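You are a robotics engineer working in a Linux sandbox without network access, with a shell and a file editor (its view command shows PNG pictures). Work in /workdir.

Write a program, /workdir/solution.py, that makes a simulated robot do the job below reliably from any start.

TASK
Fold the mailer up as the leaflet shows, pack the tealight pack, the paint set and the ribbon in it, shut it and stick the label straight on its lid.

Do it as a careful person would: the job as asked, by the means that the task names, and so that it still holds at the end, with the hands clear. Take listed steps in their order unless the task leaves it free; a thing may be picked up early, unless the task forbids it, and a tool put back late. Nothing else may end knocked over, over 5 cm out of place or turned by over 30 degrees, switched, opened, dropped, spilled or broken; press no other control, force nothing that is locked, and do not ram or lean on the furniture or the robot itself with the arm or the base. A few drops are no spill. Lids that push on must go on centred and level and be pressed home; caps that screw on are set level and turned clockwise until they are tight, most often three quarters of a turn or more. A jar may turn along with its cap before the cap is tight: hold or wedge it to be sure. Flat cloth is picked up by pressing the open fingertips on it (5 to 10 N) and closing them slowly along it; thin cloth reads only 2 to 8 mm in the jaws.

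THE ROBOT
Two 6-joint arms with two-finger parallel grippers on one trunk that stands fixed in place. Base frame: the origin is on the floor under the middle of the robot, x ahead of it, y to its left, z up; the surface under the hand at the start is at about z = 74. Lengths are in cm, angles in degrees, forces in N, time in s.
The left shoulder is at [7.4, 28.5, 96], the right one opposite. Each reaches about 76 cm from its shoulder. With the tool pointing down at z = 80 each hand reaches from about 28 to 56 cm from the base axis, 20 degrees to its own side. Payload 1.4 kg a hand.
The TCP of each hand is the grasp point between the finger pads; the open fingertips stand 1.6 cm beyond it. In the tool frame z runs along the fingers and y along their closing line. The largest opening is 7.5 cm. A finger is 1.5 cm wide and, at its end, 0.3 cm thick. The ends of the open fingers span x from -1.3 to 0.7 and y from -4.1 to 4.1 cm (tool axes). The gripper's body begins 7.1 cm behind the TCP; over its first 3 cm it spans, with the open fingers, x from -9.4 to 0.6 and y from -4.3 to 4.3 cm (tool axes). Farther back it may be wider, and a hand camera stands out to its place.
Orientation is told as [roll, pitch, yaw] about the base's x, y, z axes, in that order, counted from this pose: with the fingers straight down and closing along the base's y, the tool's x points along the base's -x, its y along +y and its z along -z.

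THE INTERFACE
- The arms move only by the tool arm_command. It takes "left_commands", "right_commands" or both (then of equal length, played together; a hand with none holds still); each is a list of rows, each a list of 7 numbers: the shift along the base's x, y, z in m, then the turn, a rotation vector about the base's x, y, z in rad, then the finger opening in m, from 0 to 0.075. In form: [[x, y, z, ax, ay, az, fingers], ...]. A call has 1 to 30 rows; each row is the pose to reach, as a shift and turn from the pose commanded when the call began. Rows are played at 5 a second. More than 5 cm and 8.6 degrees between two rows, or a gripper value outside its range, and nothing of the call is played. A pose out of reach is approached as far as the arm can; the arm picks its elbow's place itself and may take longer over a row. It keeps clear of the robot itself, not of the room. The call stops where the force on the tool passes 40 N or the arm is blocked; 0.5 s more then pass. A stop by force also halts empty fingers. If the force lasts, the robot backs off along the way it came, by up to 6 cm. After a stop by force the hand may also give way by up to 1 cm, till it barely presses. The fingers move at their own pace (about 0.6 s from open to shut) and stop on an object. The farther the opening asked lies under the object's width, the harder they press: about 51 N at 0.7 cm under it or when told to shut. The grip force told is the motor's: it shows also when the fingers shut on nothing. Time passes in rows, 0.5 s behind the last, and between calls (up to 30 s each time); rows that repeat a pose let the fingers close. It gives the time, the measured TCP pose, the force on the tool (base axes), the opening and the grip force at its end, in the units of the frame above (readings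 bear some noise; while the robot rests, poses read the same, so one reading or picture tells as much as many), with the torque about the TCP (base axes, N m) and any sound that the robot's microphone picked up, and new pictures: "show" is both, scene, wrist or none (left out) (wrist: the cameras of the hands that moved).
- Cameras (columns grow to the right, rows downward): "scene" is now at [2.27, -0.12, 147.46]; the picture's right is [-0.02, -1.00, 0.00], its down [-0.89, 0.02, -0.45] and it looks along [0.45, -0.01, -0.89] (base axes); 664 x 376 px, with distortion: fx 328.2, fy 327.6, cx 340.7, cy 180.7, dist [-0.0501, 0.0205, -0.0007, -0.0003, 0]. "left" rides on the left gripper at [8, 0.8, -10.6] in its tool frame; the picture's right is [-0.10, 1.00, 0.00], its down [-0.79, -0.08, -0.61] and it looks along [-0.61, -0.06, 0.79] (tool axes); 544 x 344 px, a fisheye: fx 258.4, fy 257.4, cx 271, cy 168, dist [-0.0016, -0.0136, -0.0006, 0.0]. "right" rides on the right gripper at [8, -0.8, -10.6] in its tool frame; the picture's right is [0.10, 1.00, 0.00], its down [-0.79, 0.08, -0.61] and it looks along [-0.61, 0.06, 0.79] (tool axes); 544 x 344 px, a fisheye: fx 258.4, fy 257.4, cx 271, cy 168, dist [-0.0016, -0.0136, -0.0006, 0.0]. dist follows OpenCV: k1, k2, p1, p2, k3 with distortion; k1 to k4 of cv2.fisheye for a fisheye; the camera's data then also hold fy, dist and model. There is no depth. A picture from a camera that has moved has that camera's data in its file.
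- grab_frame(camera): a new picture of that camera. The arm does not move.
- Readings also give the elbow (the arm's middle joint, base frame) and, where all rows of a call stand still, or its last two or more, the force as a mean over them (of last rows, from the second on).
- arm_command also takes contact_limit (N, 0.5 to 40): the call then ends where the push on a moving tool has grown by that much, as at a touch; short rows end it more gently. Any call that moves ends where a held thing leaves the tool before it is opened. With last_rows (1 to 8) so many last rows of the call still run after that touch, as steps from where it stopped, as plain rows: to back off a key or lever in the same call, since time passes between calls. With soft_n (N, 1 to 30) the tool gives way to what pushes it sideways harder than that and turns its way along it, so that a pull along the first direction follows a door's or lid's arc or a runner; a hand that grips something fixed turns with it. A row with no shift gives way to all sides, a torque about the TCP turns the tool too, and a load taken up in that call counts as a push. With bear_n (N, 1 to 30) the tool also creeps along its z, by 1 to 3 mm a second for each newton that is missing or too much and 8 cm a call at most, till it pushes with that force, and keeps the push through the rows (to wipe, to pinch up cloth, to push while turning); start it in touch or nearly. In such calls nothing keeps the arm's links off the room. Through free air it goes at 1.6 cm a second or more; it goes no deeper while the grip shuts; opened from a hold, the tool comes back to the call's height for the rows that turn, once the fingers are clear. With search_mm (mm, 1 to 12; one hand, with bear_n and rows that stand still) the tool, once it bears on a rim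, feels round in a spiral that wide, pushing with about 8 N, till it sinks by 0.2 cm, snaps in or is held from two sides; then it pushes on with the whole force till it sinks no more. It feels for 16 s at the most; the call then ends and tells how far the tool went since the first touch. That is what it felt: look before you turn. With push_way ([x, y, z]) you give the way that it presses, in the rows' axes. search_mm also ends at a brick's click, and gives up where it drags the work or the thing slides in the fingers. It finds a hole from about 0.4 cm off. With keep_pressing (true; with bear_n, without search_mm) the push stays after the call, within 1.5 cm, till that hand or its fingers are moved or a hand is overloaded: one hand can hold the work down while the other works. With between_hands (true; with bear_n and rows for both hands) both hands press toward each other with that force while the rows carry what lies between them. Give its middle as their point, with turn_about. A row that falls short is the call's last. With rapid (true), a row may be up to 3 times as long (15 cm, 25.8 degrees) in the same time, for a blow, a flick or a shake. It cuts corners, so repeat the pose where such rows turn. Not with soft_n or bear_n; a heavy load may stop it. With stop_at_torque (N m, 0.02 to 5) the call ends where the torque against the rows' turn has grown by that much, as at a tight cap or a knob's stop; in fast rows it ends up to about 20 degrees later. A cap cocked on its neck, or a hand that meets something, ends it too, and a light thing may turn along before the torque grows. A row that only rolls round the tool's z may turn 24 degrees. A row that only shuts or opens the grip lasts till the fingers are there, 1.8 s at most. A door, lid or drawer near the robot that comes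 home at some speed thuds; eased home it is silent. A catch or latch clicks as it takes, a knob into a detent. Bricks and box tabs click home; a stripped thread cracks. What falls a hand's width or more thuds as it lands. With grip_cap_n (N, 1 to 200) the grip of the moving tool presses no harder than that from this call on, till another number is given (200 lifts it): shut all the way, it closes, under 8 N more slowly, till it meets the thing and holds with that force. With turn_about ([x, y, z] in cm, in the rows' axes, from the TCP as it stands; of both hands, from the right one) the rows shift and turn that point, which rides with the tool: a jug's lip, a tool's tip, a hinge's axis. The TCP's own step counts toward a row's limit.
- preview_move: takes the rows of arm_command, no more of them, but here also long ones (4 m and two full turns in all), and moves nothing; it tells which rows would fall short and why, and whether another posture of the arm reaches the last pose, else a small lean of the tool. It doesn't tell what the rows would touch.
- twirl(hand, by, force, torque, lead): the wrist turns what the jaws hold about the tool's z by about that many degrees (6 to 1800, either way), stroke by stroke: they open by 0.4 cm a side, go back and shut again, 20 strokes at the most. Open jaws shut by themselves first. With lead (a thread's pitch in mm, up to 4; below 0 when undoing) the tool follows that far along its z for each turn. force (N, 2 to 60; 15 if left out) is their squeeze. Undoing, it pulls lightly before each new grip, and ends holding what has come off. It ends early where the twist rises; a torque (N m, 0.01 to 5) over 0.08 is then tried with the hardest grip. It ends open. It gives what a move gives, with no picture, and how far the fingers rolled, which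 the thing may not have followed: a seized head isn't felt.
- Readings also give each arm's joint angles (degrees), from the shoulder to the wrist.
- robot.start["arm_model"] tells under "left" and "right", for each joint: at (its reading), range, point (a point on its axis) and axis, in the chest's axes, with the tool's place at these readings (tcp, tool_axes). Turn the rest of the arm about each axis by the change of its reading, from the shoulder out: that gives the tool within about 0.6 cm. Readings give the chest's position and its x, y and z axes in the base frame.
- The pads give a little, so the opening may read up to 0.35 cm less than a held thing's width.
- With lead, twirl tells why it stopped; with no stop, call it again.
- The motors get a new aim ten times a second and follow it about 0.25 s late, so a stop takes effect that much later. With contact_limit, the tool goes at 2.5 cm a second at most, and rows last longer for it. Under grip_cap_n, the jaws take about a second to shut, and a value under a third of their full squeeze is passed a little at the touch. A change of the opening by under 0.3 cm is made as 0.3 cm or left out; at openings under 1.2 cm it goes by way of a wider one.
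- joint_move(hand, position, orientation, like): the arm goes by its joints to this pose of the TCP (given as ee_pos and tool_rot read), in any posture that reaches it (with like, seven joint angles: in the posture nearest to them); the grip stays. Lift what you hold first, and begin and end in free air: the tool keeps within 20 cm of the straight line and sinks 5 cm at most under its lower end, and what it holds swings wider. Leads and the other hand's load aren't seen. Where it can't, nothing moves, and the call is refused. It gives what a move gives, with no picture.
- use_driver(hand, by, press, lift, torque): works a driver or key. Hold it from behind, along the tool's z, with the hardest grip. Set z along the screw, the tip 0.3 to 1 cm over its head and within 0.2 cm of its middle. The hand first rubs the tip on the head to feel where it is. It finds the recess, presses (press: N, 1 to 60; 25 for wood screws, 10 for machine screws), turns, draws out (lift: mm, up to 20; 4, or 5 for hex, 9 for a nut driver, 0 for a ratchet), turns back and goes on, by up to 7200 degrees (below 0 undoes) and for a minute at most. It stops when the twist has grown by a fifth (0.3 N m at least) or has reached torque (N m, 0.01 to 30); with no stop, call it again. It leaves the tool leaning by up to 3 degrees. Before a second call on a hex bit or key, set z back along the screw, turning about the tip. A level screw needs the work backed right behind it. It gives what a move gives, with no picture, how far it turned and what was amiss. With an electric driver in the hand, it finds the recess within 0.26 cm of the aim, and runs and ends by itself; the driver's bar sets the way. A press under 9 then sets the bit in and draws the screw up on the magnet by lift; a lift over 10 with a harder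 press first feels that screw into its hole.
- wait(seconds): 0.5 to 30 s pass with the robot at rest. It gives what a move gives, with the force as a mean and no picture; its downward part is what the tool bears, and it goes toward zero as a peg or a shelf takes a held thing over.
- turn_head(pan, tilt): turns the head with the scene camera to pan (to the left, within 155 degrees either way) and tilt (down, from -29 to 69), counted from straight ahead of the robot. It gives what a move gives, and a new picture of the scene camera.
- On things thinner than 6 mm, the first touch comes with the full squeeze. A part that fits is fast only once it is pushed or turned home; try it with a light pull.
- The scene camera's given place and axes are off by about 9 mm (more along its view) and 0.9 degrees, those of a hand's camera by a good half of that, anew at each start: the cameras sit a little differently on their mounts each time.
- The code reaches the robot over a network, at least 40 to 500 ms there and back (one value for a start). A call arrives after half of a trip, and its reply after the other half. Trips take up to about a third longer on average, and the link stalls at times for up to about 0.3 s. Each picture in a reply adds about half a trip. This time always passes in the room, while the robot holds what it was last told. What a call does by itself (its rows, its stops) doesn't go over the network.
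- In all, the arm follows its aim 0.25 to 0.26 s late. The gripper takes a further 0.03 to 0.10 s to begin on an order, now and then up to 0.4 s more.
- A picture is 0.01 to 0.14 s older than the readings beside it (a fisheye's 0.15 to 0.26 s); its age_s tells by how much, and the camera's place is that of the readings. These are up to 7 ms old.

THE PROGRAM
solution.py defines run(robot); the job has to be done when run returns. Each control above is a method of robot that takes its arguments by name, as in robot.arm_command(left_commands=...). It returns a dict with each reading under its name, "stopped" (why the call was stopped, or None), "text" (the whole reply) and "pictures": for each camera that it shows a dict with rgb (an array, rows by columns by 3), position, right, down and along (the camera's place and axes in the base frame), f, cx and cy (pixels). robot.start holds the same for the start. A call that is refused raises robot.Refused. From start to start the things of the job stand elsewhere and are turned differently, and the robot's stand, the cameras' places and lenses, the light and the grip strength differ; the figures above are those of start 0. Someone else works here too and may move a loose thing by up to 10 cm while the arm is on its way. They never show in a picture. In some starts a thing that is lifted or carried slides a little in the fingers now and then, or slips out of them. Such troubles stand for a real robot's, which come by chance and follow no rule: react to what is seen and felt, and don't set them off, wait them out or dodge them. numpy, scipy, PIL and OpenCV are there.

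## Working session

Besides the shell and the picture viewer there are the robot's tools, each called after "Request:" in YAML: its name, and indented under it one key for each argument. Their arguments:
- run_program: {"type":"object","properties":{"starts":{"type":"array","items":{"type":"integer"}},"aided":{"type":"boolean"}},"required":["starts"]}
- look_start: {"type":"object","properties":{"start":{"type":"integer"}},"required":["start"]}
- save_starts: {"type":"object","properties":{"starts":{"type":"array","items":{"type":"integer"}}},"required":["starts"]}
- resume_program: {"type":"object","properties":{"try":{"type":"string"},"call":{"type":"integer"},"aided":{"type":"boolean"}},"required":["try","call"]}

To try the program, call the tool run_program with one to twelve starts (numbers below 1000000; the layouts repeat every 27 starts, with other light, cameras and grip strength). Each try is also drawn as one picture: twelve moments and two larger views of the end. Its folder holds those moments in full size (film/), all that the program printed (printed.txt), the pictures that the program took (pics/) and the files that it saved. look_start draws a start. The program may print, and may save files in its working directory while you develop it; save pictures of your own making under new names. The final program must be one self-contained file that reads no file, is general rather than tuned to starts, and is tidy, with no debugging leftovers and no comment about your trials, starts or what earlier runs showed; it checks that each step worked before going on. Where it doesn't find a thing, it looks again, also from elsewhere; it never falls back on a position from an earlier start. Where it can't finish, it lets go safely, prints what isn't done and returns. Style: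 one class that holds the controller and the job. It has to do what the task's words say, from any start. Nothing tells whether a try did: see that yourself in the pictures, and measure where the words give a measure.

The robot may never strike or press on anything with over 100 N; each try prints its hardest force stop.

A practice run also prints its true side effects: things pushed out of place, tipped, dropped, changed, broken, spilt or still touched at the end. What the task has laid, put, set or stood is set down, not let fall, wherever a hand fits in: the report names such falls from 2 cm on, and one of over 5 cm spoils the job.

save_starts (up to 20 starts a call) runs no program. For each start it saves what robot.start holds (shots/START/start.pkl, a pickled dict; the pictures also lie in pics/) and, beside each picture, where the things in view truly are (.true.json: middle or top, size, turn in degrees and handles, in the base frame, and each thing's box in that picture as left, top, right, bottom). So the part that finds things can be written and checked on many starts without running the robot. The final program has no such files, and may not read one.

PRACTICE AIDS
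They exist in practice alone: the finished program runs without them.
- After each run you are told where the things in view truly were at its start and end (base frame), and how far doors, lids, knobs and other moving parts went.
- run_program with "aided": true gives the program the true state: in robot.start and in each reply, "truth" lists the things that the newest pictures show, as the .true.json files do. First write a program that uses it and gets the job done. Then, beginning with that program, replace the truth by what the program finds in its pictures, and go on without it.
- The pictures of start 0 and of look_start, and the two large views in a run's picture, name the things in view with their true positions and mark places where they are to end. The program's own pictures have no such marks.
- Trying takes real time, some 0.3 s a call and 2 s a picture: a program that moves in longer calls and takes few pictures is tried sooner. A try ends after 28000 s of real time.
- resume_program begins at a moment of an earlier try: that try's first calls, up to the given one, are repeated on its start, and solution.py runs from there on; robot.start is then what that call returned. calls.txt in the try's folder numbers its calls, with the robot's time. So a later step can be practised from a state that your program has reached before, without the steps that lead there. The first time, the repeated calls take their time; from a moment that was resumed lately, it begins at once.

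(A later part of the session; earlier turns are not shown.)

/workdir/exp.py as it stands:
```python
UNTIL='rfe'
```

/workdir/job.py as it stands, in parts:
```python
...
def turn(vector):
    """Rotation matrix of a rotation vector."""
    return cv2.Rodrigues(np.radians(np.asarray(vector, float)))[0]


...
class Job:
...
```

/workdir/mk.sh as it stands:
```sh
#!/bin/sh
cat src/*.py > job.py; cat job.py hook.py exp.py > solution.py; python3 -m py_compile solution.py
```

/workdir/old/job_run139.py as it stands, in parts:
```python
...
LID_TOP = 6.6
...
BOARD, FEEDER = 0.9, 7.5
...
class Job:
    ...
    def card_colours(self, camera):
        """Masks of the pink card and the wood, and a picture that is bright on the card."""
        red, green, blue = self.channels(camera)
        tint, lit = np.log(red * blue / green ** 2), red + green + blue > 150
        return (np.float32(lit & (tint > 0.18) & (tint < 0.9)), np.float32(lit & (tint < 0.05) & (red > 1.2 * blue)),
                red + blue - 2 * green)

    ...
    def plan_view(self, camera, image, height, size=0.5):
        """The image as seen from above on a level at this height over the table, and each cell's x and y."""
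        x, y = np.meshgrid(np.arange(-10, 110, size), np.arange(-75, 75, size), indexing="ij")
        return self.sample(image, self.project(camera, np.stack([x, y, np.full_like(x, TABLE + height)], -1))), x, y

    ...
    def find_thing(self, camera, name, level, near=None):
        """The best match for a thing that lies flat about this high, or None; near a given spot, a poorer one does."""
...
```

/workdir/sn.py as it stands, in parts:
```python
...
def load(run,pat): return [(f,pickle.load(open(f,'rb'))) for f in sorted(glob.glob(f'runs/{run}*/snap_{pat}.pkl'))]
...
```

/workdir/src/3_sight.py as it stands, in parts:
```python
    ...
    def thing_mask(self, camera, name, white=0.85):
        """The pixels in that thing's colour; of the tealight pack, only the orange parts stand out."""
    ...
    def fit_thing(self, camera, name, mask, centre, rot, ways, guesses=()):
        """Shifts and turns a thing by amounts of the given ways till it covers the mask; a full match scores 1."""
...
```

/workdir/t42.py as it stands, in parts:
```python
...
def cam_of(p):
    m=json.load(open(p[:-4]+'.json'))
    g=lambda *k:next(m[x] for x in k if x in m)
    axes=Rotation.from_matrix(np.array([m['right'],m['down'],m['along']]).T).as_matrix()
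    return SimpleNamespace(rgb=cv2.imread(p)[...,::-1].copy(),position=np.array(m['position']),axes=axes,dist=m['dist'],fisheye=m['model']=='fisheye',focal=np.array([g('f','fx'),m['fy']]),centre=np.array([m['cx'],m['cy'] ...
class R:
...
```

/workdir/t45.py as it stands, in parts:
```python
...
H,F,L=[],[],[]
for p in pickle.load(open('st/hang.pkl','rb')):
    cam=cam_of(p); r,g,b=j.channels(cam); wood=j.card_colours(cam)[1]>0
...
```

```bash
cd /workdir; sed -n 1700,1900p job.py
```

```text
                return None
            if np.linalg.norm(found.centre - last.centre) < 1.5:
                break
        frame = [*found.centre[:2], found.yaw]
        pinches = [waypoint(corner, label_grip(dip), 2.4) for dip in range(12, 31, 3)]
        pinch = next((goal for goal in pinches
                      if self.margin("left", self.placed(beside(goal, [-3, 0, FEEDER]), frame)) > 0.5), pinches[-1])
        go([beside(pinch, [-3, 0, 0])], rest=2)
        self.settle("left")
        for back in (0, 0.4, 0.8):
            go([beside(pinch, [-back, 0, 0], step=0.7)], rest=2)
            self.settle("left")
            self.move(left=dict(grip=0), rest=4, grip_cap_n=200)
            if self.width("left") < 0.2:
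                break
            self.move(left=dict(grip=2.4), rest=3)
        else:
            go([beside(pinch, [-3, 0, 0]), near])
            return None
        go([peel(30, 1), peel(45, 2)])
        for force in (3, 5, 7, 9):
            go([peel(65, force)], rest=3)
            if self.where("left")[2] > found.centre[2] + 2.1:
                break
        go([waypoint(corner + [1, 0, 8], label_grip(65), step=0.7), waypoint(corner + [-3, -6, 12], label_grip(65))])
        return self.label_slip()

    def dabs(self, spots):
        """Waypoints of the right fingertips that press on these spots of the lid, one by one."""
        path = []
        for u, v in spots:
            down = waypoint([u, v, LID_TOP], lean("right", 0, 22, 10), push=-6 * UP)
            path += [beside(down, 0.9 * UP), down, down, beside(down, 0.9 * UP)]
        return path

    def lay_label(self):
        """Lays the label down from its far edge on, and holds it there with the right hand to let go of its corner."""
        def lay(angle, height=0, **more):
            return waypoint([3.3 - 5.4 * cos(angle), 3.1, LID_TOP + 5.4 * sin(angle) + height], label_grip(dip), **more)

        slip = self.slip = self.peel_label() if self.slip is None else self.label_slip()
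        if slip is None:
            raise RuntimeError("the label isn't in the fingers")
        self.locate()
        for dip in (30, 34, 38, 42):
            if self.margin("left", self.placed(lay(11), self.box - [0, 0, slip[2]])) > 0.3:
                break
        self.approach("left", beside(lay(30, 7), [-2, 6, 0], free=True))
        self.work(left=lay(30, 2, step=1.5), right=self.beside_lid(), rest=3)
        self.settle("left")
        self.arms["left"].held_box = np.r_[self.at([-slip[0], -slip[1], 0], self.box)[:2], self.box[2] - slip[2]]
        self.slip = None
        self.work("left", [lay(30, 1.5, step=1), *(lay(angle, step=0.5) for angle in (30, 20, 11))], rest=2)
        path = self.dabs([(2.2, -3.2), (2.2, -1.1), (2.2, 1.1), (2.2, 3.2), (0, -3.2), (0, -1.1), (1.2, 0.8)])
        self.work("right", beside(path[0], UP))
        self.settle("right")
        self.work("right", path[:-1] + [dict(push=-10 * UP)], rest=2)
        loose = beside(lay(11), [0.3, 0, 0.5], grip=1.6)
        self.work("left", loose, rest=3)
        self.work("left", [*(beside(loose, [-far, 0.4 * far, 0.15 * far], step=0.7, rot=label_grip(dip + more))
                             for far, more in ((1.5, 0), (3, 4), (4.3, 10))),
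                           beside(loose, [-4, 4, 8], rot=label_grip(55))])
        self.arms["left"].held_box = None
        self.work("right", path[-1])
        self.park("left")

    @staticmethod
    def beside_lid():
        return waypoint([0, -11, LID_TOP + 7], lean("right", 0, 22, 10), free=True)

    def label_on_lid(self):
        self.park(*HANDS)
        self.locate()
        return self.find_thing(self.look(), "label", LID_TOP)

    def stick_label(self):
        """Lays the label on the lid, unless it is there, and presses all of it on."""
        if self.slip is not None or not self.label_on_lid():
            self.lay_label()
        self.approach("right", self.beside_lid())
        self.work("right", [*self.dabs([(u, v) for u in (2.2, 0, -2.2) for v in (-3.4, -1.1, 1.1, 3.4)]),
                            self.beside_lid()])
        found = self.label_on_lid()
        if not found or (abs(self.local(found.centre)[:2]) > [2.2, 4]).any() or abs(found.yaw - self.box[2]) > 10:
            raise RuntimeError("the label isn't straight on the lid")

    def label_slip(self):
        """Lets the label hang before the scene camera; gives how it has slid and turned in the fingers, or None.

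        The turn is read from the free side edge, which a twist of the label doesn't affect, less what it sags.
        """
        self.move(left=waypoint([42, 10, TABLE + 22], label_grip(100), free=True), rest=3)
        self.settle("left")
        camera, rot = self.look(), turn([0, 98, 0])
        centre = self.where("left") + rot @ [2.1, -3.1, 0]
        ways = np.array([[*0.6 * rot[:, 0], 0, 0, 0], [*0.6 * rot[:, 1], 0, 0, 0], [0, 0, 0, *6 * rot[:, 2]]])
        fit = self.fit_thing(camera, "label", self.thing_mask(camera, "label", 0.6), centre, rot, ways,
                             np.mgrid[-4:5, -4:5, -6:7].reshape(3, -1).T)
        if fit.score < 0.45:
            return None
        over_edge = np.moveaxis(np.mgrid[-2.4:2.5:0.3, -6:-3:0.05, 0:1], 0, -1)[:, :, 0]
        pixels = self.project(camera, fit.centre + over_edge @ fit.rot.T)
        colours = [self.sample(channel, pixels) for channel in self.channels(camera)]
        step = np.linalg.norm(np.gradient(colours, axis=2), axis=0) ** 4 + 1e-9
        slope = np.polyfit(over_edge[:, 0, 0], step @ over_edge[0, :, 1] / step.sum(1), 1)[0]
        return np.r_[((fit.centre - centre) @ rot)[:2], turn_of(rot.T @ fit.rot)[2] + atan(slope, 1) - 1.5]

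    # ---------------------------------------------------------------- the job

    def steps(self):
        """What is to be done, the method that does it, and the creases that it leaves in doubt if it fails."""
        def flap(name, fold):
            return f"fold the {name.replace('_', ' ')} in", partial(self.fold_flap, name, fold), [name, "lid"]

        def side(hand):
            return (f"roll the {hand} side wall over", partial(self.fold_side, hand),
                    [f"{hand}_outer", f"{hand}_inner"])

        return [("find the flat mailer", self.survey, []),
                ("raise the front wall", self.fold_front, ["front"]),
                flap("right_front_ear", self.fold_front_ear),
                ("raise the back wall", self.fold_back, ["back", "lid"]),
                flap("right_back_ear", self.fold_back_ear),
                ("set the back wall upright", self.straighten_back, ["lid"]),
                side("right"),
                ("change hands", self.change_hands, ["lid"]),
                flap("left_front_ear", self.fold_front_ear),
                flap("left_back_ear", self.fold_back_ear),
                side("left"),
                ("pack the three things", self.pack, ["lid"]),
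                flap("left_wing", self.fold_wing),
                ("bend the tuck flap", self.fold_tuck, ["lid", "tuck"]),
                flap("right_wing", self.fold_wing),
                ("shut the lid", self.shut_lid, []),
                ("stick the label on", self.stick_label, [])]

    def let_go(self):
        """Stops pushing, sets down what is carried, opens both hands and takes them clear of the work.

        A hand that holds the mailer opens last, once it has brought it back to where it was meant to be.
        """
        holds = {hand: self.aim(hand) for hand, arm in self.arms.items() if arm.held_box is not None}
        with suppress(RuntimeError, self.robot.Refused):
            self.move(**{hand: dict(push=(0, 0, 0), rows=5) for hand in HANDS})
        self.halt()
        with suppress(RuntimeError, self.robot.Refused):
            self.put_back()
        for hand, arm in sorted(self.arms.items(), key=lambda item: item[0] in holds):
            if hand == "left" and self.slip is not None:
                continue
            if hand in holds:
                with suppress(RuntimeError, self.robot.Refused):
                    self.move(step=1.2, rest=2, **{hand: dict(tip=holds[hand]["tip"], rot=holds[hand]["rot"])})
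            with suppress(RuntimeError, self.robot.Refused):
                self.move(**{hand: dict(grip=min(self.width(hand) + 2.4, 7.5), rows=2)}, rest=2, grip_cap_n=200)
                arm.held_box, here = None, self.aim(hand)
                ways = [backed(here, 9), beside(backed(here, 5), 5 * UP), beside(here, 7 * UP)]
                if here["tip"][2] < TABLE + 21:
                    self.move(step=1.5, **{hand: max(ways, key=lambda goal: min(self.margin(hand, goal), 1))})
        for hand, arm in self.arms.items():
            with suppress(RuntimeError, self.robot.Refused):
                self.park(hand)
            with suppress(self.robot.Refused):
                self.send_to(hand, np.array([30, 42 * SIDE[hand], 97.5]), DOWN)
                arm.q = self.read_joints(hand)

    def attempt(self, what, step, creases):
        """Does a step, beginning it anew if something goes wrong; tells whether it got done."""
        for _ in range(3):
            try:
                step()
                return True
            except (RuntimeError, self.robot.Refused) as trouble:
                print(f"Trying to {what}: {trouble}.")
                self.let_go()
                self.relocate(creases)
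        return False

    def run(self):
        steps = self.steps()
        while steps and self.attempt(*steps[0]):
            steps.pop(0)
        if steps:
            print("Not done: " + "; ".join(what for what, _, _ in steps) + ".")
        else:
            print("The mailer is folded, packed, shut and labelled.")


def run(robot):
    Job(robot).run()
```

```bash
cd /workdir; cat > t47.py <<'EOF'
from t42 import *
import os
from multiprocessing import Pool
j=Job(R())
def one(p):
    cam=cam_of(p); rot=turn([0,98,0]); centre=np.array([42,10,96.])+rot@[2.1,-3.1,0]
    ways = np.array([[*0.6 * rot[:, 0], 0, 0, 0], [*0.6 * rot[:, 1], 0, 0, 0], [0, 0, 0, *6 * rot[:, 2]]])
    fit=j.fit_thing(cam,'label',j.thing_mask(cam,'label',0.6),centre,rot,ways,np.mgrid[-5:6,-5:6,-2:3].reshape(3,-1).T)
    return p[5:].replace('/pics/',' '),round(fit.score,2)
P=pickle.load(open('st/hang.pkl','rb'))
with Pool(4) as pool: r=pool.map(one,P)
print(len(r),sorted(r,key=lambda e:e[1])[:6],[e for e in r if 'start200' in e[0]])
EOF
nproc; time python t47.py; time python t45.py 2>&1 | tail -24
```

```text
2
62 [('129_start165 827_scene.png', np.float64(0.63)), ('126_start152 942_scene.png', np.float64(0.7)), ('126_start160 886_scene.png', np.float64(0.7)), ('139_start198 773_scene.png', np.float64(0.7)), ('139_start199 870_scene.png', np.float64(0.73)), ('139_start201 878_scene.png', np.float64(0.73))] [('139_start200 900_scene.png', np.float64(0.83))]
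none runs/136_start190/pics/761_left.png
none runs/139_start198/pics/820_scene.png
none runs/139_start200/pics/993_scene.png
none runs/139_start203/pics/868_left.png
none runs/139_start218/pics/886_scene.png
p70 w50 w90 dw50 dw90 wood30 gr50 gr90 bright score
62
[[ 0.49  0.    0.04 -0.51 -0.47 -0.36 -0.01  0.01  0.88]
 [ 0.54  0.05  0.09 -0.49 -0.45 -0.3   0.01  0.03  0.94]
 [ 0.58  0.11  0.14 -0.47 -0.44 -0.28  0.04  0.06  1.  ]
 [ 0.63  0.15  0.19 -0.45 -0.43 -0.19  0.07  0.09  1.1 ]
 [ 0.67  0.22  0.25 -0.44 -0.4  -0.09  0.1   0.11  1.21]]
54
[[ 0.44 -0.15 -0.14 -0.65 -0.6  -0.07 -0.1  -0.1   1.53  0.78]
 [ 0.55 -0.01 -0.   -0.61 -0.59 -0.06 -0.01 -0.    1.57  0.79]
 [ 0.61  0.01  0.03 -0.59 -0.58 -0.05  0.    0.01  1.67  0.88]
 [ 0.65  0.04  0.07 -0.56 -0.56 -0.05  0.02  0.04  1.77  0.94]
 [ 0.67  0.08  0.09 -0.55 -0.54 -0.04  0.05  0.05  1.83  0.96]]
42
[[ 0.5  -0.05 -0.04 -0.6  -0.57 -0.36 -0.04 -0.02  1.47  0.88]
 [ 0.54 -0.02  0.   -0.58 -0.57 -0.29 -0.01  0.    1.5   0.91]
 [ 0.59  0.02  0.03 -0.57 -0.55 -0.19  0.01  0.02  1.56  0.94]
 [ 0.62  0.06  0.07 -0.55 -0.54 -0.1   0.03  0.05  1.6   0.95]
 [ 0.64  0.07  0.1  -0.52 -0.5  -0.07  0.04  0.06  1.64  0.96]]
real	0m3.895s
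user	0m6.709s
sys	0m0.534s

real	0m29.865s
user	0m28.864s
sys	0m1.169s
```

```bash
cd /workdir; cat > t48.py <<'EOF'
from t42 import *
import importlib.util
sp=importlib.util.spec_from_file_location('oldjob','old/job_run139.py'); old=importlib.util.module_from_spec(sp); sp.loader.exec_module(old)
for q in ['runs/136_start190/pics/761_left.png','runs/139_start198/pics/820_scene.png','runs/139_start203/pics/868_left.png','runs/139_start218/pics/886_scene.png']:
    cam=cam_of(q)
    for j in (Job(R()),old.Job(R())):
        level=LID_TOP if 'scene' in q else FEEDER
        if level==LID_TOP:
            pl,x,y=j.plan_view(cam,j.card_colours(cam)[0],6.6); pl=cv2.erode(cv2.morphologyEx(np.uint8(pl>0.5),cv2.MORPH_CLOSE,np.ones((21,21))),np.ones((15,15)))
            j.box=np.array([x[pl>0].mean(),y[pl>0].mean(),0])
        else: j.box=np.array([0,0,0.])
        f=j.find_thing(cam,'label',level); print(q,j.box.round(1),f and (f.centre.round(1),round(f.score,2)))
EOF
python t48.py; python - <<'EOF'
import cv2,numpy as np
ims=[cv2.resize(cv2.imread(p),(600,360)) for p in ['/workdir/runs/136_start190/pics/761_left.png','/workdir/runs/139_start198/pics/820_scene.png','/workdir/runs/139_start203/pics/868_left.png','/workdir/runs/139_start218/pics/886_scene.png']]
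cv2.imwrite('/workdir/view/a.png',np.vstack([np.hstack(ims[:2]),np.hstack(ims[2:])]))
EOF
```

```text
runs/136_start190/pics/761_left.png [0. 0. 0.] None
runs/136_start190/pics/761_left.png [0. 0. 0.] None
runs/139_start198/pics/820_scene.png [67.2  2.2  0. ] None
runs/139_start198/pics/820_scene.png [67.2  2.2  0. ] None
runs/139_start203/pics/868_left.png [0. 0. 0.] None
runs/139_start203/pics/868_left.png [0. 0. 0.] None
runs/139_start218/pics/886_scene.png [56.  -2.7  0. ] None
runs/139_start218/pics/886_scene.png [56.  -2.7  0. ] None
```

View /workdir/view/a.png

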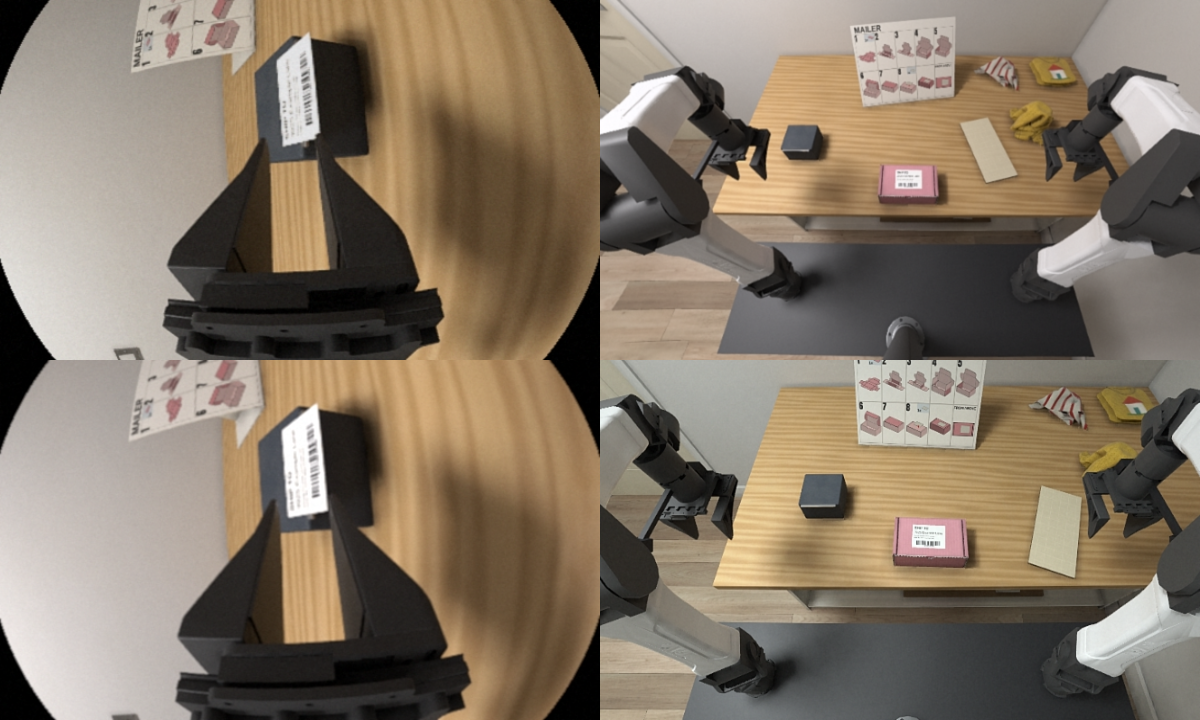

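```bash
cd /workdir; : > exp.py; ./mk.sh; cp job.py solution.py; cp job.py old/job_run145.py; awk 'length>120' solution.py; python -m pyflakes solution.py 2>/dev/null; python -c "import solution"
```

```text
(no output)
```

Request:
run_program:
  starts: [204,205,206,207,209,210,211,212,214,215,216,217]

```text
start 204: the program ran to its end; ended at 990 s after 782 calls; force stops 0; side effects: none; picture: runs/145_start204/film.png
truly, at the start (base frame, cm): mailer middle [45.8, -2.8, 74.1], turned -69.0 degrees; tealight pack middle [57.5, -34.1, 75.9], turned 160.0 degrees; mailer inside top [46.2, -2.7, 74.3], turned -69.0 degrees; paint set middle [54.0, -42.4, 75.9], turned 153.0 degrees; ribbon middle [50.6, -50.8, 75.8], turned 157.0 degrees; label middle [54.5, 36.0, 81.5], turned -90.0 degrees; mailer left front ear middle [33.4, 5.2, 74.1], turned to -0.0 degrees (shut 90.0, open 0.0); mailer left outer wall middle [41.1, 9.3, 74.1], turned to -0.0 degrees (shut 90.0, open 0.0); mailer front wall middle [37.7, -6.0, 74.1], turned to 0.0 degrees (shut 90.0, open 0.0); mailer left wall top middle [39.8, 12.5, 74.1], turned to 0.0 degrees (shut 90.0, open 0.0); mailer left inner wall middle [38.5, 15.7, 74.1], turned to 0.0 degrees (shut 90.0, open 0.0); mailer right front ear middle [42.2, -17.2, 74.1], turned to -0.0 degrees (shut 90.0, open 0.0); mailer left back ear middle [49.5, 11.5, 74.1], turned to 0.0 degrees (shut 90.0, open 0.0); mailer right wall top middle [51.9, -18.2, 74.1], turned to 0.0 degrees (shut 90.0, open 0.0); mailer right outer wall middle [50.6, -14.9, 74.1], turned to -0.0 degrees (shut 90.0, open 0.0); mailer right inner wall middle [53.1, -21.4, 74.1], turned to 0.0 degrees (shut 90.0, open 0.0)
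truly, at the end (base frame, cm): label middle [40.9, -0.6, 80.4], turned -90.0 degrees; project board middle [54.0, -42.4, 74.4], turned 157.0 degrees; label feeder middle [59.5, 36.0, 77.7], turned -90.0 degrees; mailer right wall top middle [40.8, -10.1, 80.4], turned to 90.6 degrees (shut 90.0, open 0.0); mailer left wall top middle [40.5, 9.0, 80.5], turned to 90.4 degrees (shut 90.0, open 0.0); mailer right outer wall middle [40.8, -10.4, 77.3], turned to 89.6 degrees (shut 90.0, open 0.0); mailer right inner wall middle [40.8, -9.7, 77.3], turned to 88.8 degrees (shut 90.0, open 0.0); mailer left outer wall middle [40.5, 9.3, 77.3], turned to 89.6 degrees (shut 90.0, open 0.0); mailer left inner wall middle [40.5, 8.6, 77.3], turned to 88.9 degrees (shut 90.0, open 0.0)
truly, parts that move: mailer left front ear turns from 90 (shut) to 0 (open) degrees: -0 at the start, -0.8 to 172 on the way, 89.5 at the end; mailer left outer wall turns from 90 (shut) to 0 (open) degrees: -0 at the start, -0 to 90.4 on the way, 89.6 at the end; mailer front wall turns from 90 (shut) to 0 (open) degrees: 0 at the start, 0 to 116.1 on the way, 89.2 at the end; mailer left wall top turns from 90 (shut) to 0 (open) degrees: 0 at the start, 0 to 98 on the way, 90.4 at the end; mailer left inner wall turns from 90 (shut) to 0 (open) degrees: 0 at the start, 0 to 106.3 on the way, 88.9 at the end; mailer right front ear turns from 90 (shut) to 0 (open) degrees: -0 at the start, -0 to 170.6 on the way, 89.5 at the end; mailer left back ear turns from 90 (shut) to 0 (open) degrees: 0 at the start, -39.9 to 172 on the way, 89.5 at the end; mailer right wall top turns from 90 (shut) to 0 (open) degrees: 0 at the start, 0 to 97.6 on the way, 90.6 at the end
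The mailer is folded, packed, shut and labelled.

start 205: the program ran to its end; ended at 1195 s after 889 calls; force stops 0; side effects: none; picture: runs/145_start205/film.png
truly, at the start (base frame, cm): mailer middle [33.9, -1.7, 74.1], turned -78.0 degrees; tealight pack middle [29.7, -47.9, 75.9], turned -9.0 degrees; mailer inside top [34.3, -1.7, 74.3], turned -78.0 degrees; paint set middle [31.5, -39.1, 75.9], turned -16.0 degrees; ribbon middle [33.3, -30.3, 75.8], turned -12.0 degrees; label middle [39.2, 37.9, 81.5], turned -86.0 degrees; mailer left front ear middle [23.0, 8.2, 74.1], turned to -0.0 degrees (shut 90.0, open 0.0); mailer front wall middle [25.3, -3.5, 74.1], turned to 0.0 degrees (shut 90.0, open 0.0); mailer left outer wall middle [31.3, 11.0, 74.1], turned to -0.0 degrees (shut 90.0, open 0.0); mailer left wall top middle [30.6, 14.4, 74.1], turned to 0.0 degrees (shut 90.0, open 0.0); mailer left inner wall middle [29.9, 17.7, 74.1], turned to 0.0 degrees (shut 90.0, open 0.0); mailer left back ear middle [40.0, 11.8, 74.1], turned to 0.0 degrees (shut 90.0, open 0.0); mailer back wall middle [42.6, 0.0, 74.1], turned to -0.0 degrees (shut 90.0, open 0.0); mailer right inner wall middle [38.0, -21.2, 74.1], turned to 0.0 degrees (shut 90.0, open 0.0); project board middle [31.5, -39.1, 74.4], turned -12.0 degrees; mailer right front ear middle [27.9, -15.3, 74.1], turned to -0.0 degrees (shut 90.0, open 0.0)
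truly, at the end (base frame, cm): mailer middle [38.6, -3.8, 74.1], turned -92.0 degrees; label middle [38.6, -3.7, 80.4], turned -92.0 degrees; project board middle [31.5, -39.1, 74.4], turned -12.0 degrees; label feeder middle [44.0, 38.4, 77.7], turned -87.0 degrees; mailer right wall top middle [38.3, -13.3, 80.5], turned to 89.8 degrees (shut 90.0, open 0.0); mailer right outer wall middle [38.3, -13.6, 77.3], turned to 89.6 degrees (shut 90.0, open 0.0); mailer right inner wall middle [38.3, -12.9, 77.4], turned to 89.6 degrees (shut 90.0, open 0.0); mailer right lid wing middle [38.4, -12.3, 77.9], turned to 94.4 degrees (shut 90.0, open 0.0); yellow t-shirt middle [56.7, -57.9, 77.4], its own corners (two of the hem, then the upper outer ends) [[66.4, -54.7, 74.3], [57.1, -54.4, 74.1], [49.8, -50.7, 74.4], [60.1, -67.5, 74.1]], the middle of its top edge [47.2, -62.0, 75.1], 23% lying open; mailer left wall top middle [38.9, 5.8, 80.4], turned to 91.2 degrees (shut 90.0, open 0.0); mailer left outer wall middle [39.0, 6.1, 77.3], turned to 89.6 degrees (shut 90.0, open 0.0); mailer left inner wall middle [38.9, 5.4, 77.3], turned to 88.2 degrees (shut 90.0, open 0.0); mailer lid middle [38.7, -3.8, 80.2], turned to 91.2 degrees (shut 90.0, open 0.0); mailer front wall middle [32.9, -3.6, 77.3], turned to 89.2 degrees (shut 90.0, open 0.0)
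truly, parts that move: mailer left front ear turns from 90 (shut) to 0 (open) degrees: -0 at the start, -0.5 to 169.8 on the way, 89.5 at the end; mailer front wall turns from 90 (shut) to 0 (open) degrees: 0 at the start, 0 to 114.7 on the way, 89.2 at the end; mailer left outer wall turns from 90 (shut) to 0 (open) degrees: -0 at the start, -0 to 90.4 on the way, 89.6 at the end; mailer left wall top turns from 90 (shut) to 0 (open) degrees: 0 at the start, 0 to 98.2 on the way, 91.2 at the end; mailer left inner wall turns from 90 (shut) to 0 (open) degrees: 0 at the start, 0 to 111.1 on the way, 88.2 at the end; mailer left back ear turns from 90 (shut) to 0 (open) degrees: 0 at the start, -42.2 to 171.9 on the way, 89.5 at the end; mailer back wall turns from 90 (shut) to 0 (open) degrees: -0 at the start, -0.2 to 162.1 on the way, 91.1 at the end; mailer right inner wall turns from 90 (shut) to 0 (open) degrees: 0 at the start, 0 to 110.8 on the way, 89.6 at the end
The mailer is folded, packed, shut and labelled.

start 206: the program ran to its end; ended at 806 s after 793 calls; force stops 0; side effects: none; picture: runs/145_start206/film.png
truly, at the start (base frame, cm): mailer middle [44.5, -2.9, 74.1], turned -84.0 degrees; tealight pack middle [48.4, -34.4, 75.9], turned -59.0 degrees; mailer inside top [44.9, -2.8, 74.3], turned -84.0 degrees; paint set middle [56.3, -30.2, 75.9], turned -66.0 degrees; ribbon middle [64.2, -25.9, 75.8], turned -62.0 degrees; label middle [54.5, 41.0, 81.5], turned -90.0 degrees; mailer left front ear middle [34.5, 8.1, 74.1], turned to -0.0 degrees (shut 90.0, open 0.0); mailer front wall middle [35.7, -3.8, 74.1], turned to 0.0 degrees (shut 90.0, open 0.0); mailer left outer wall middle [43.0, 10.0, 74.1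], turned to -0.0 degrees (shut 90.0, open 0.0); mailer left wall top middle [42.7, 13.5, 74.1], turned to 0.0 degrees (shut 90.0, open 0.0); mailer left inner wall middle [42.3, 16.9, 74.1], turned to 0.0 degrees (shut 90.0, open 0.0); mailer right front ear middle [37.2, -15.8, 74.1], turned to -0.0 degrees (shut 90.0, open 0.0); mailer left back ear middle [51.8, 10.0, 74.1], turned to 0.0 degrees (shut 90.0, open 0.0); mailer back wall middle [53.2, -1.9, 74.1], turned to -0.0 degrees (shut 90.0, open 0.0); mailer right outer wall middle [45.9, -15.8, 74.1], turned to -0.0 degrees (shut 90.0, open 0.0); mailer right wall top middle [46.3, -19.3, 74.1], turned to 0.0 degrees (shut 90.0, open 0.0)
truly, at the end (base frame, cm): label middle [39.9, -0.9, 80.4], turned -92.0 degrees; label feeder middle [59.5, 41.0, 77.7], turned -90.0 degrees; project board middle [56.5, -30.3, 74.4], turned -62.0 degrees; mailer right wall top middle [39.8, -10.4, 80.5], turned to 90.0 degrees (shut 90.0, open 0.0); mailer right outer wall middle [39.8, -10.7, 77.3], turned to 89.6 degrees (shut 90.0, open 0.0); mailer right inner wall middle [39.8, -10.0, 77.4], turned to 89.4 degrees (shut 90.0, open 0.0); mailer left wall top middle [40.0, 8.7, 80.4], turned to 90.7 degrees (shut 90.0, open 0.0); mailer left outer wall middle [40.1, 9.0, 77.3], turned to 89.6 degrees (shut 90.0, open 0.0); mailer left inner wall middle [40.0, 8.3, 77.3], turned to 88.7 degrees (shut 90.0, open 0.0)
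truly, parts that move: mailer left front ear turns from 90 (shut) to 0 (open) degrees: -0 at the start, -0.5 to 170.5 on the way, 89.5 at the end; mailer front wall turns from 90 (shut) to 0 (open) degrees: 0 at the start, 0 to 114.9 on the way, 89.2 at the end; mailer left outer wall turns from 90 (shut) to 0 (open) degrees: -0 at the start, -0 to 90.4 on the way, 89.6 at the end; mailer left wall top turns from 90 (shut) to 0 (open) degrees: 0 at the start, 0 to 98.1 on the way, 90.7 at the end; mailer left inner wall turns from 90 (shut) to 0 (open) degrees: 0 at the start, 0 to 109.5 on the way, 88.7 at the end; mailer right front ear turns from 90 (shut) to 0 (open) degrees: -0 at the start, -0 to 170.6 on the way, 89.5 at the end; mailer left back ear turns from 90 (shut) to 0 (open) degrees: 0 at the start, -34.9 to 171.8 on the way, 89.5 at the end; mailer back wall turns from 90 (shut) to 0 (open) degrees: -0 at the start, -0.2 to 160.3 on the way, 91.1 at the end
The mailer is folded, packed, shut and labelled.

start 207: the program ran to its end; ended at 1017 s after 836 calls; force stops 0; side effects: none; picture: runs/145_start207/film.png
truly, at the start (base frame, cm): mailer middle [32.9, 9.2, 74.1], turned -99.0 degrees; tealight pack middle [52.1, -23.0, 75.9], turned 163.0 degrees; mailer inside top [33.3, 9.1, 74.3], turned -99.0 degrees; paint set middle [49.1, -31.5, 75.9], turned 156.0 degrees; ribbon middle [46.1, -39.9, 75.8], turned 160.0 degrees; label middle [44.5, 46.0, 81.5], turned -90.0 degrees; mailer front wall middle [24.3, 10.6, 74.1], turned to -0.0 degrees (shut 90.0, open 0.0); mailer right inner wall middle [29.7, -10.5, 74.1], turned to 0.0 degrees (shut 90.0, open 0.0); mailer left outer wall middle [35.1, 22.0,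 74.1], turned to -0.0 degrees (shut 90.0, open 0.0); mailer left front ear middle [26.4, 22.4, 74.1], turned to -0.0 degrees (shut 90.0, open 0.0); mailer right wall top middle [30.2, -7.1, 74.1], turned to 0.0 degrees (shut 90.0, open 0.0); mailer back wall middle [41.6, 7.7, 74.1], turned to -0.0 degrees (shut 90.0, open 0.0); mailer right outer wall middle [30.8, -3.6, 74.1], turned to -0.0 degrees (shut 90.0, open 0.0); mailer left wall top middle [35.7, 25.4, 74.1], turned to 0.0 degrees (shut 90.0, open 0.0); mailer left back ear middle [43.5, 19.6, 74.1], turned to 0.0 degrees (shut 90.0, open 0.0); mailer right back ear middle [39.5, -4.1, 74.1], turned to 0.0 degrees (shut 90.0, open 0.0)
truly, at the end (base frame, cm): label middle [39.3, -2.1, 80.4], turned -87.0 degrees; label feeder middle [49.5, 46.0, 77.7], turned -90.0 degrees; project board middle [49.1, -31.5, 74.4], turned 160.0 degrees; mailer right wall top middle [39.2, -11.4, 80.5], turned to 89.3 degrees (shut 90.0, open 0.0); mailer right outer wall middle [39.2, -11.7, 77.3], turned to 89.6 degrees (shut 90.0, open 0.0); mailer right inner wall middle [39.2, -11.0, 77.4], turned to 90.0 degrees (shut 90.0, open 0.0); yellow t-shirt middle [61.7, -47.9, 77.4], its own corners (two of the hem, then the upper outer ends) [[71.4, -44.7, 74.3], [62.1, -44.4, 74.1], [54.8, -40.7, 74.4], [65.1, -57.5, 74.1]], the middle of its top edge [52.2, -52.0, 75.1], 23% lying open; mailer right lid wing middle [39.2, -10.4, 77.9], turned to 93.5 degrees (shut 90.0, open 0.0); mailer left wall top middle [38.6, 7.7, 80.4], turned to 90.6 degrees (shut 90.0, open 0.0); mailer left outer wall middle [38.6, 8.0, 77.3], turned to 89.6 degrees (shut 90.0, open 0.0); mailer left inner wall middle [38.6, 7.3, 77.3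], turned to 88.7 degrees (shut 90.0, open 0.0); mailer lid middle [38.9, -1.9, 80.2], turned to 91.2 degrees (shut 90.0, open 0.0); mailer front wall middle [33.2, -2.0, 77.3], turned to 89.2 degrees (shut 90.0, open 0.0)
truly, parts that move: mailer front wall turns from 90 (shut) to 0 (open) degrees: -0 at the start, -0 to 115.7 on the way, 89.2 at the end; mailer right inner wall turns from 90 (shut) to 0 (open) degrees: 0 at the start, 0 to 108.8 on the way, 90 at the end; mailer left outer wall turns from 90 (shut) to 0 (open) degrees: -0 at the start, -0 to 90.4 on the way, 89.6 at the end; mailer left front ear turns from 90 (shut) to 0 (open) degrees: -0 at the start, -0.5 to 169.7 on the way, 89.5 at the end; mailer right wall top turns from 90 (shut) to 0 (open) degrees: 0 at the start, 0 to 98.1 on the way, 89.3 at the end; mailer back wall turns from 90 (shut) to 0 (open) degrees: -0 at the start, -0.2 to 156.5 on the way, 91.2 at the end; mailer right outer wall turns from 90 (shut) to 0 (open) degrees: -0 at the start, -0 to 90.4 on the way, 89.6 at the end; mailer left wall top turns from 90 (shut) to 0 (open) degrees: 0 at the start, 0 to 98.4 on the way, 90.6 at the end
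The mailer is folded, packed, shut and labelled.

start 209: the program ran to its end; ended at 897 s after 786 calls; force stops 0; side effects: none; picture: runs/145_start209/film.png
truly, at the start (base frame, cm): mailer middle [42.3, -8.4, 74.1], turned -112.0 degrees; tealight pack middle [59.2, -42.9, 75.9], turned 106.0 degrees; mailer inside top [42.7, -8.6, 74.3], turned -112.0 degrees; paint set middle [50.4, -45.0, 75.9], turned 99.0 degrees; ribbon middle [41.7, -47.1, 75.8], turned 103.0 degrees; label middle [49.5, 31.0, 81.5], turned -90.0 degrees; mailer front wall middle [34.2, -5.1, 74.1], turned to 0.0 degrees (shut 90.0, open 0.0); mailer left front ear middle [38.9, 6.0, 74.1], turned to -0.0 degrees (shut 90.0, open 0.0); mailer right front ear middle [29.7, -16.2, 74.1], turned to -0.0 degrees (shut 90.0, open 0.0); mailer left outer wall middle [47.3, 3.6, 74.1], turned to -0.0 degrees (shut 90.0, open 0.0); mailer left wall top middle [48.6, 6.8, 74.1], turned to 0.0 degrees (shut 90.0, open 0.0); mailer left inner wall middle [49.9, 10.0, 74.1], turned to 0.0 degrees (shut 90.0, open 0.0); mailer right outer wall middle [37.3, -20.4, 74.1], turned to -0.0 degrees (shut 90.0, open 0.0); mailer right wall top middle [36.0, -23.7, 74.1], turned to 0.0 degrees (shut 90.0, open 0.0); mailer back wall middle [50.5, -11.8, 74.1], turned to -0.0 degrees (shut 90.0, open 0.0); mailer left back ear middle [54.9, -0.7, 74.1], turned to 0.0 degrees (shut 90.0, open 0.0)
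truly, at the end (base frame, cm): mailer middle [38.1, -4.5, 74.1], turned -89.0 degrees; label middle [38.4, -4.5, 80.4], turned -89.0 degrees; project board middle [50.4, -45.0, 74.4], turned 103.0 degrees; mailer right wall top middle [38.3, -14.0, 80.5], turned to 90.2 degrees (shut 90.0, open 0.0); label feeder middle [54.5, 31.0, 77.7], turned -90.0 degrees; mailer right outer wall middle [38.3, -14.3, 77.3], turned to 89.6 degrees (shut 90.0, open 0.0); mailer right inner wall middle [38.3, -13.6, 77.4], turned to 89.1 degrees (shut 90.0, open 0.0); mailer right lid wing middle [38.4, -13.0, 77.9], turned to 93.8 degrees (shut 90.0, open 0.0); mailer left wall top middle [38.0, 5.1, 80.5], turned to 90.2 degrees (shut 90.0, open 0.0); mailer lid middle [38.2, -4.5, 80.2], turned to 91.2 degrees (shut 90.0, open 0.0); mailer front wall middle [32.4, -4.6, 77.3], turned to 89.2 degrees (shut 90.0, open 0.0); mailer left outer wall middle [38.0, 5.4, 77.3], turned to 89.6 degrees (shut 90.0, open 0.0); mailer left inner wall middle [38.0, 4.7, 77.4], turned to 89.1 degrees (shut 90.0, open 0.0); mailer left lid wing middle [38.1, 4.1, 77.9], turned to 92.9 degrees (shut 90.0, open 0.0); mailer back wall middle [43.7, -4.4, 77.3], turned to 91.2 degrees (shut 90.0, open 0.0)
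truly, parts that move: mailer front wall turns from 90 (shut) to 0 (open) degrees: 0 at the start, 0 to 115.9 on the way, 89.2 at the end; mailer left front ear turns from 90 (shut) to 0 (open) degrees: -0 at the start, -0.5 to 171.2 on the way, 89.5 at the end; mailer right front ear turns from 90 (shut) to 0 (open) degrees: -0 at the start, -0 to 170.1 on the way, 89.5 at the end; mailer left outer wall turns from 90 (shut) to 0 (open) degrees: -0 at the start, -0 to 90.4 on the way, 89.6 at the end; mailer left wall top turns from 90 (shut) to 0 (open) degrees: 0 at the start, 0 to 98 on the way, 90.2 at the end; mailer left inner wall turns from 90 (shut) to 0 (open) degrees: 0 at the start, 0 to 103.6 on the way, 89.1 at the end; mailer right outer wall turns from 90 (shut) to 0 (open) degrees: -0 at the start, -1.2 to 90.4 on the way, 89.6 at the end; mailer right wall top turns from 90 (shut) to 0 (open) degrees: 0 at the start, 0 to 97.8 on the way, 90.2 at the end
The mailer is folded, packed, shut and labelled.

start 210: the program ran to its end; ended at 934 s after 828 calls; force stops 0; side effects: none; picture: runs/145_start210/film.png
truly, at the start (base frame, cm): mailer middle [42.9, 12.0, 74.1], turned -108.0 degrees; tealight pack middle [48.7, -39.5, 75.9], turned -9.0 degrees; mailer inside top [43.3, 11.9, 74.3], turned -108.0 degrees; paint set middle [50.5, -30.6, 75.9], turned -16.0 degrees; ribbon middle [52.3, -21.8, 75.8], turned -12.0 degrees; label middle [49.5, 46.0, 81.5], turned -90.0 degrees; mailer front wall middle [34.6, 14.7, 74.1], turned to 0.0 degrees (shut 90.0, open 0.0); mailer right front ear middle [31.0, 3.2, 74.1], turned to -0.0 degrees (shut 90.0, open 0.0); mailer right outer wall middle [38.9, -0.4,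 74.1], turned to -0.0 degrees (shut 90.0, open 0.0); mailer right wall top middle [37.9, -3.7, 74.1], turned to 0.0 degrees (shut 90.0, open 0.0); mailer left front ear middle [38.4, 26.1, 74.1], turned to -0.0 degrees (shut 90.0, open 0.0); mailer right inner wall middle [36.8, -7.0, 74.1], turned to 0.0 degrees (shut 90.0, open 0.0); mailer back wall middle [51.3, 9.3, 74.1], turned to -0.0 degrees (shut 90.0, open 0.0); mailer left outer wall middle [46.9, 24.3, 74.1], turned to -0.0 degrees (shut 90.0, open 0.0); mailer right back ear middle [47.5, -2.1, 74.1], turned to 0.0 degrees (shut 90.0, open 0.0); mailer left wall top middle [48.0, 27.7, 74.1], turned to 0.0 degrees (shut 90.0, open 0.0)
truly, at the end (base frame, cm): label middle [38.7, -2.4, 80.4], turned -92.0 degrees; label feeder middle [54.5, 46.0, 77.7], turned -90.0 degrees; project board middle [50.5, -30.6, 74.4], turned -12.0 degrees; mailer right wall top middle [38.1, -12.1, 80.5], turned to 88.2 degrees (shut 90.0, open 0.0); mailer right outer wall middle [38.1, -12.4, 77.3], turned to 89.6 degrees (shut 90.0, open 0.0); mailer right inner wall middle [38.1, -11.7, 77.4], turned to 91.1 degrees (shut 90.0, open 0.0); mailer left wall top middle [38.7, 7.0, 80.4], turned to 91.2 degrees (shut 90.0, open 0.0); mailer left outer wall middle [38.7, 7.3, 77.3], turned to 89.6 degrees (shut 90.0, open 0.0); mailer left inner wall middle [38.7, 6.6, 77.3], turned to 88.2 degrees (shut 90.0, open 0.0); yellow t-shirt middle [66.7, -47.9, 77.4], its own corners (two of the hem, then the upper outer ends) [[76.4, -44.7, 74.3], [67.1, -44.4, 74.1], [59.8, -40.7, 74.4], [70.1, -57.5, 74.1]], the middle of its top edge [57.2, -52.0, 75.1], 23% lying open; mailer lid middle [38.4, -2.5, 80.2], turned to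 91.3 degrees (shut 90.0, open 0.0)
truly, parts that move: mailer front wall turns from 90 (shut) to 0 (open) degrees: 0 at the start, 0 to 116.3 on the way, 89.3 at the end; mailer right front ear turns from 90 (shut) to 0 (open) degrees: -0 at the start, -0 to 169.5 on the way, 89.5 at the end; mailer right outer wall turns from 90 (shut) to 0 (open) degrees: -0 at the start, -0 to 90.4 on the way, 89.6 at the end; mailer right wall top turns from 90 (shut) to 0 (open) degrees: 0 at the start, 0 to 97.8 on the way, 88.2 at the end; mailer left front ear turns from 90 (shut) to 0 (open) degrees: -0 at the start, -0.5 to 169.6 on the way, 89.5 at the end; mailer right inner wall turns from 90 (shut) to 0 (open) degrees: 0 at the start, 0 to 111.1 on the way, 91.1 at the end; mailer back wall turns from 90 (shut) to 0 (open) degrees: -0 at the start, -0.2 to 160.8 on the way, 91.1 at the end; mailer left outer wall turns from 90 (shut) to 0 (open) degrees: -0 at the start, -0 to 90.1 on the way, 89.6 at the end
The mailer is folded, packed, shut and labelled.

start 211: the program ran to its end; ended at 898 s after 823 calls; force stops 0; side effects: none; picture: runs/145_start211/film.png
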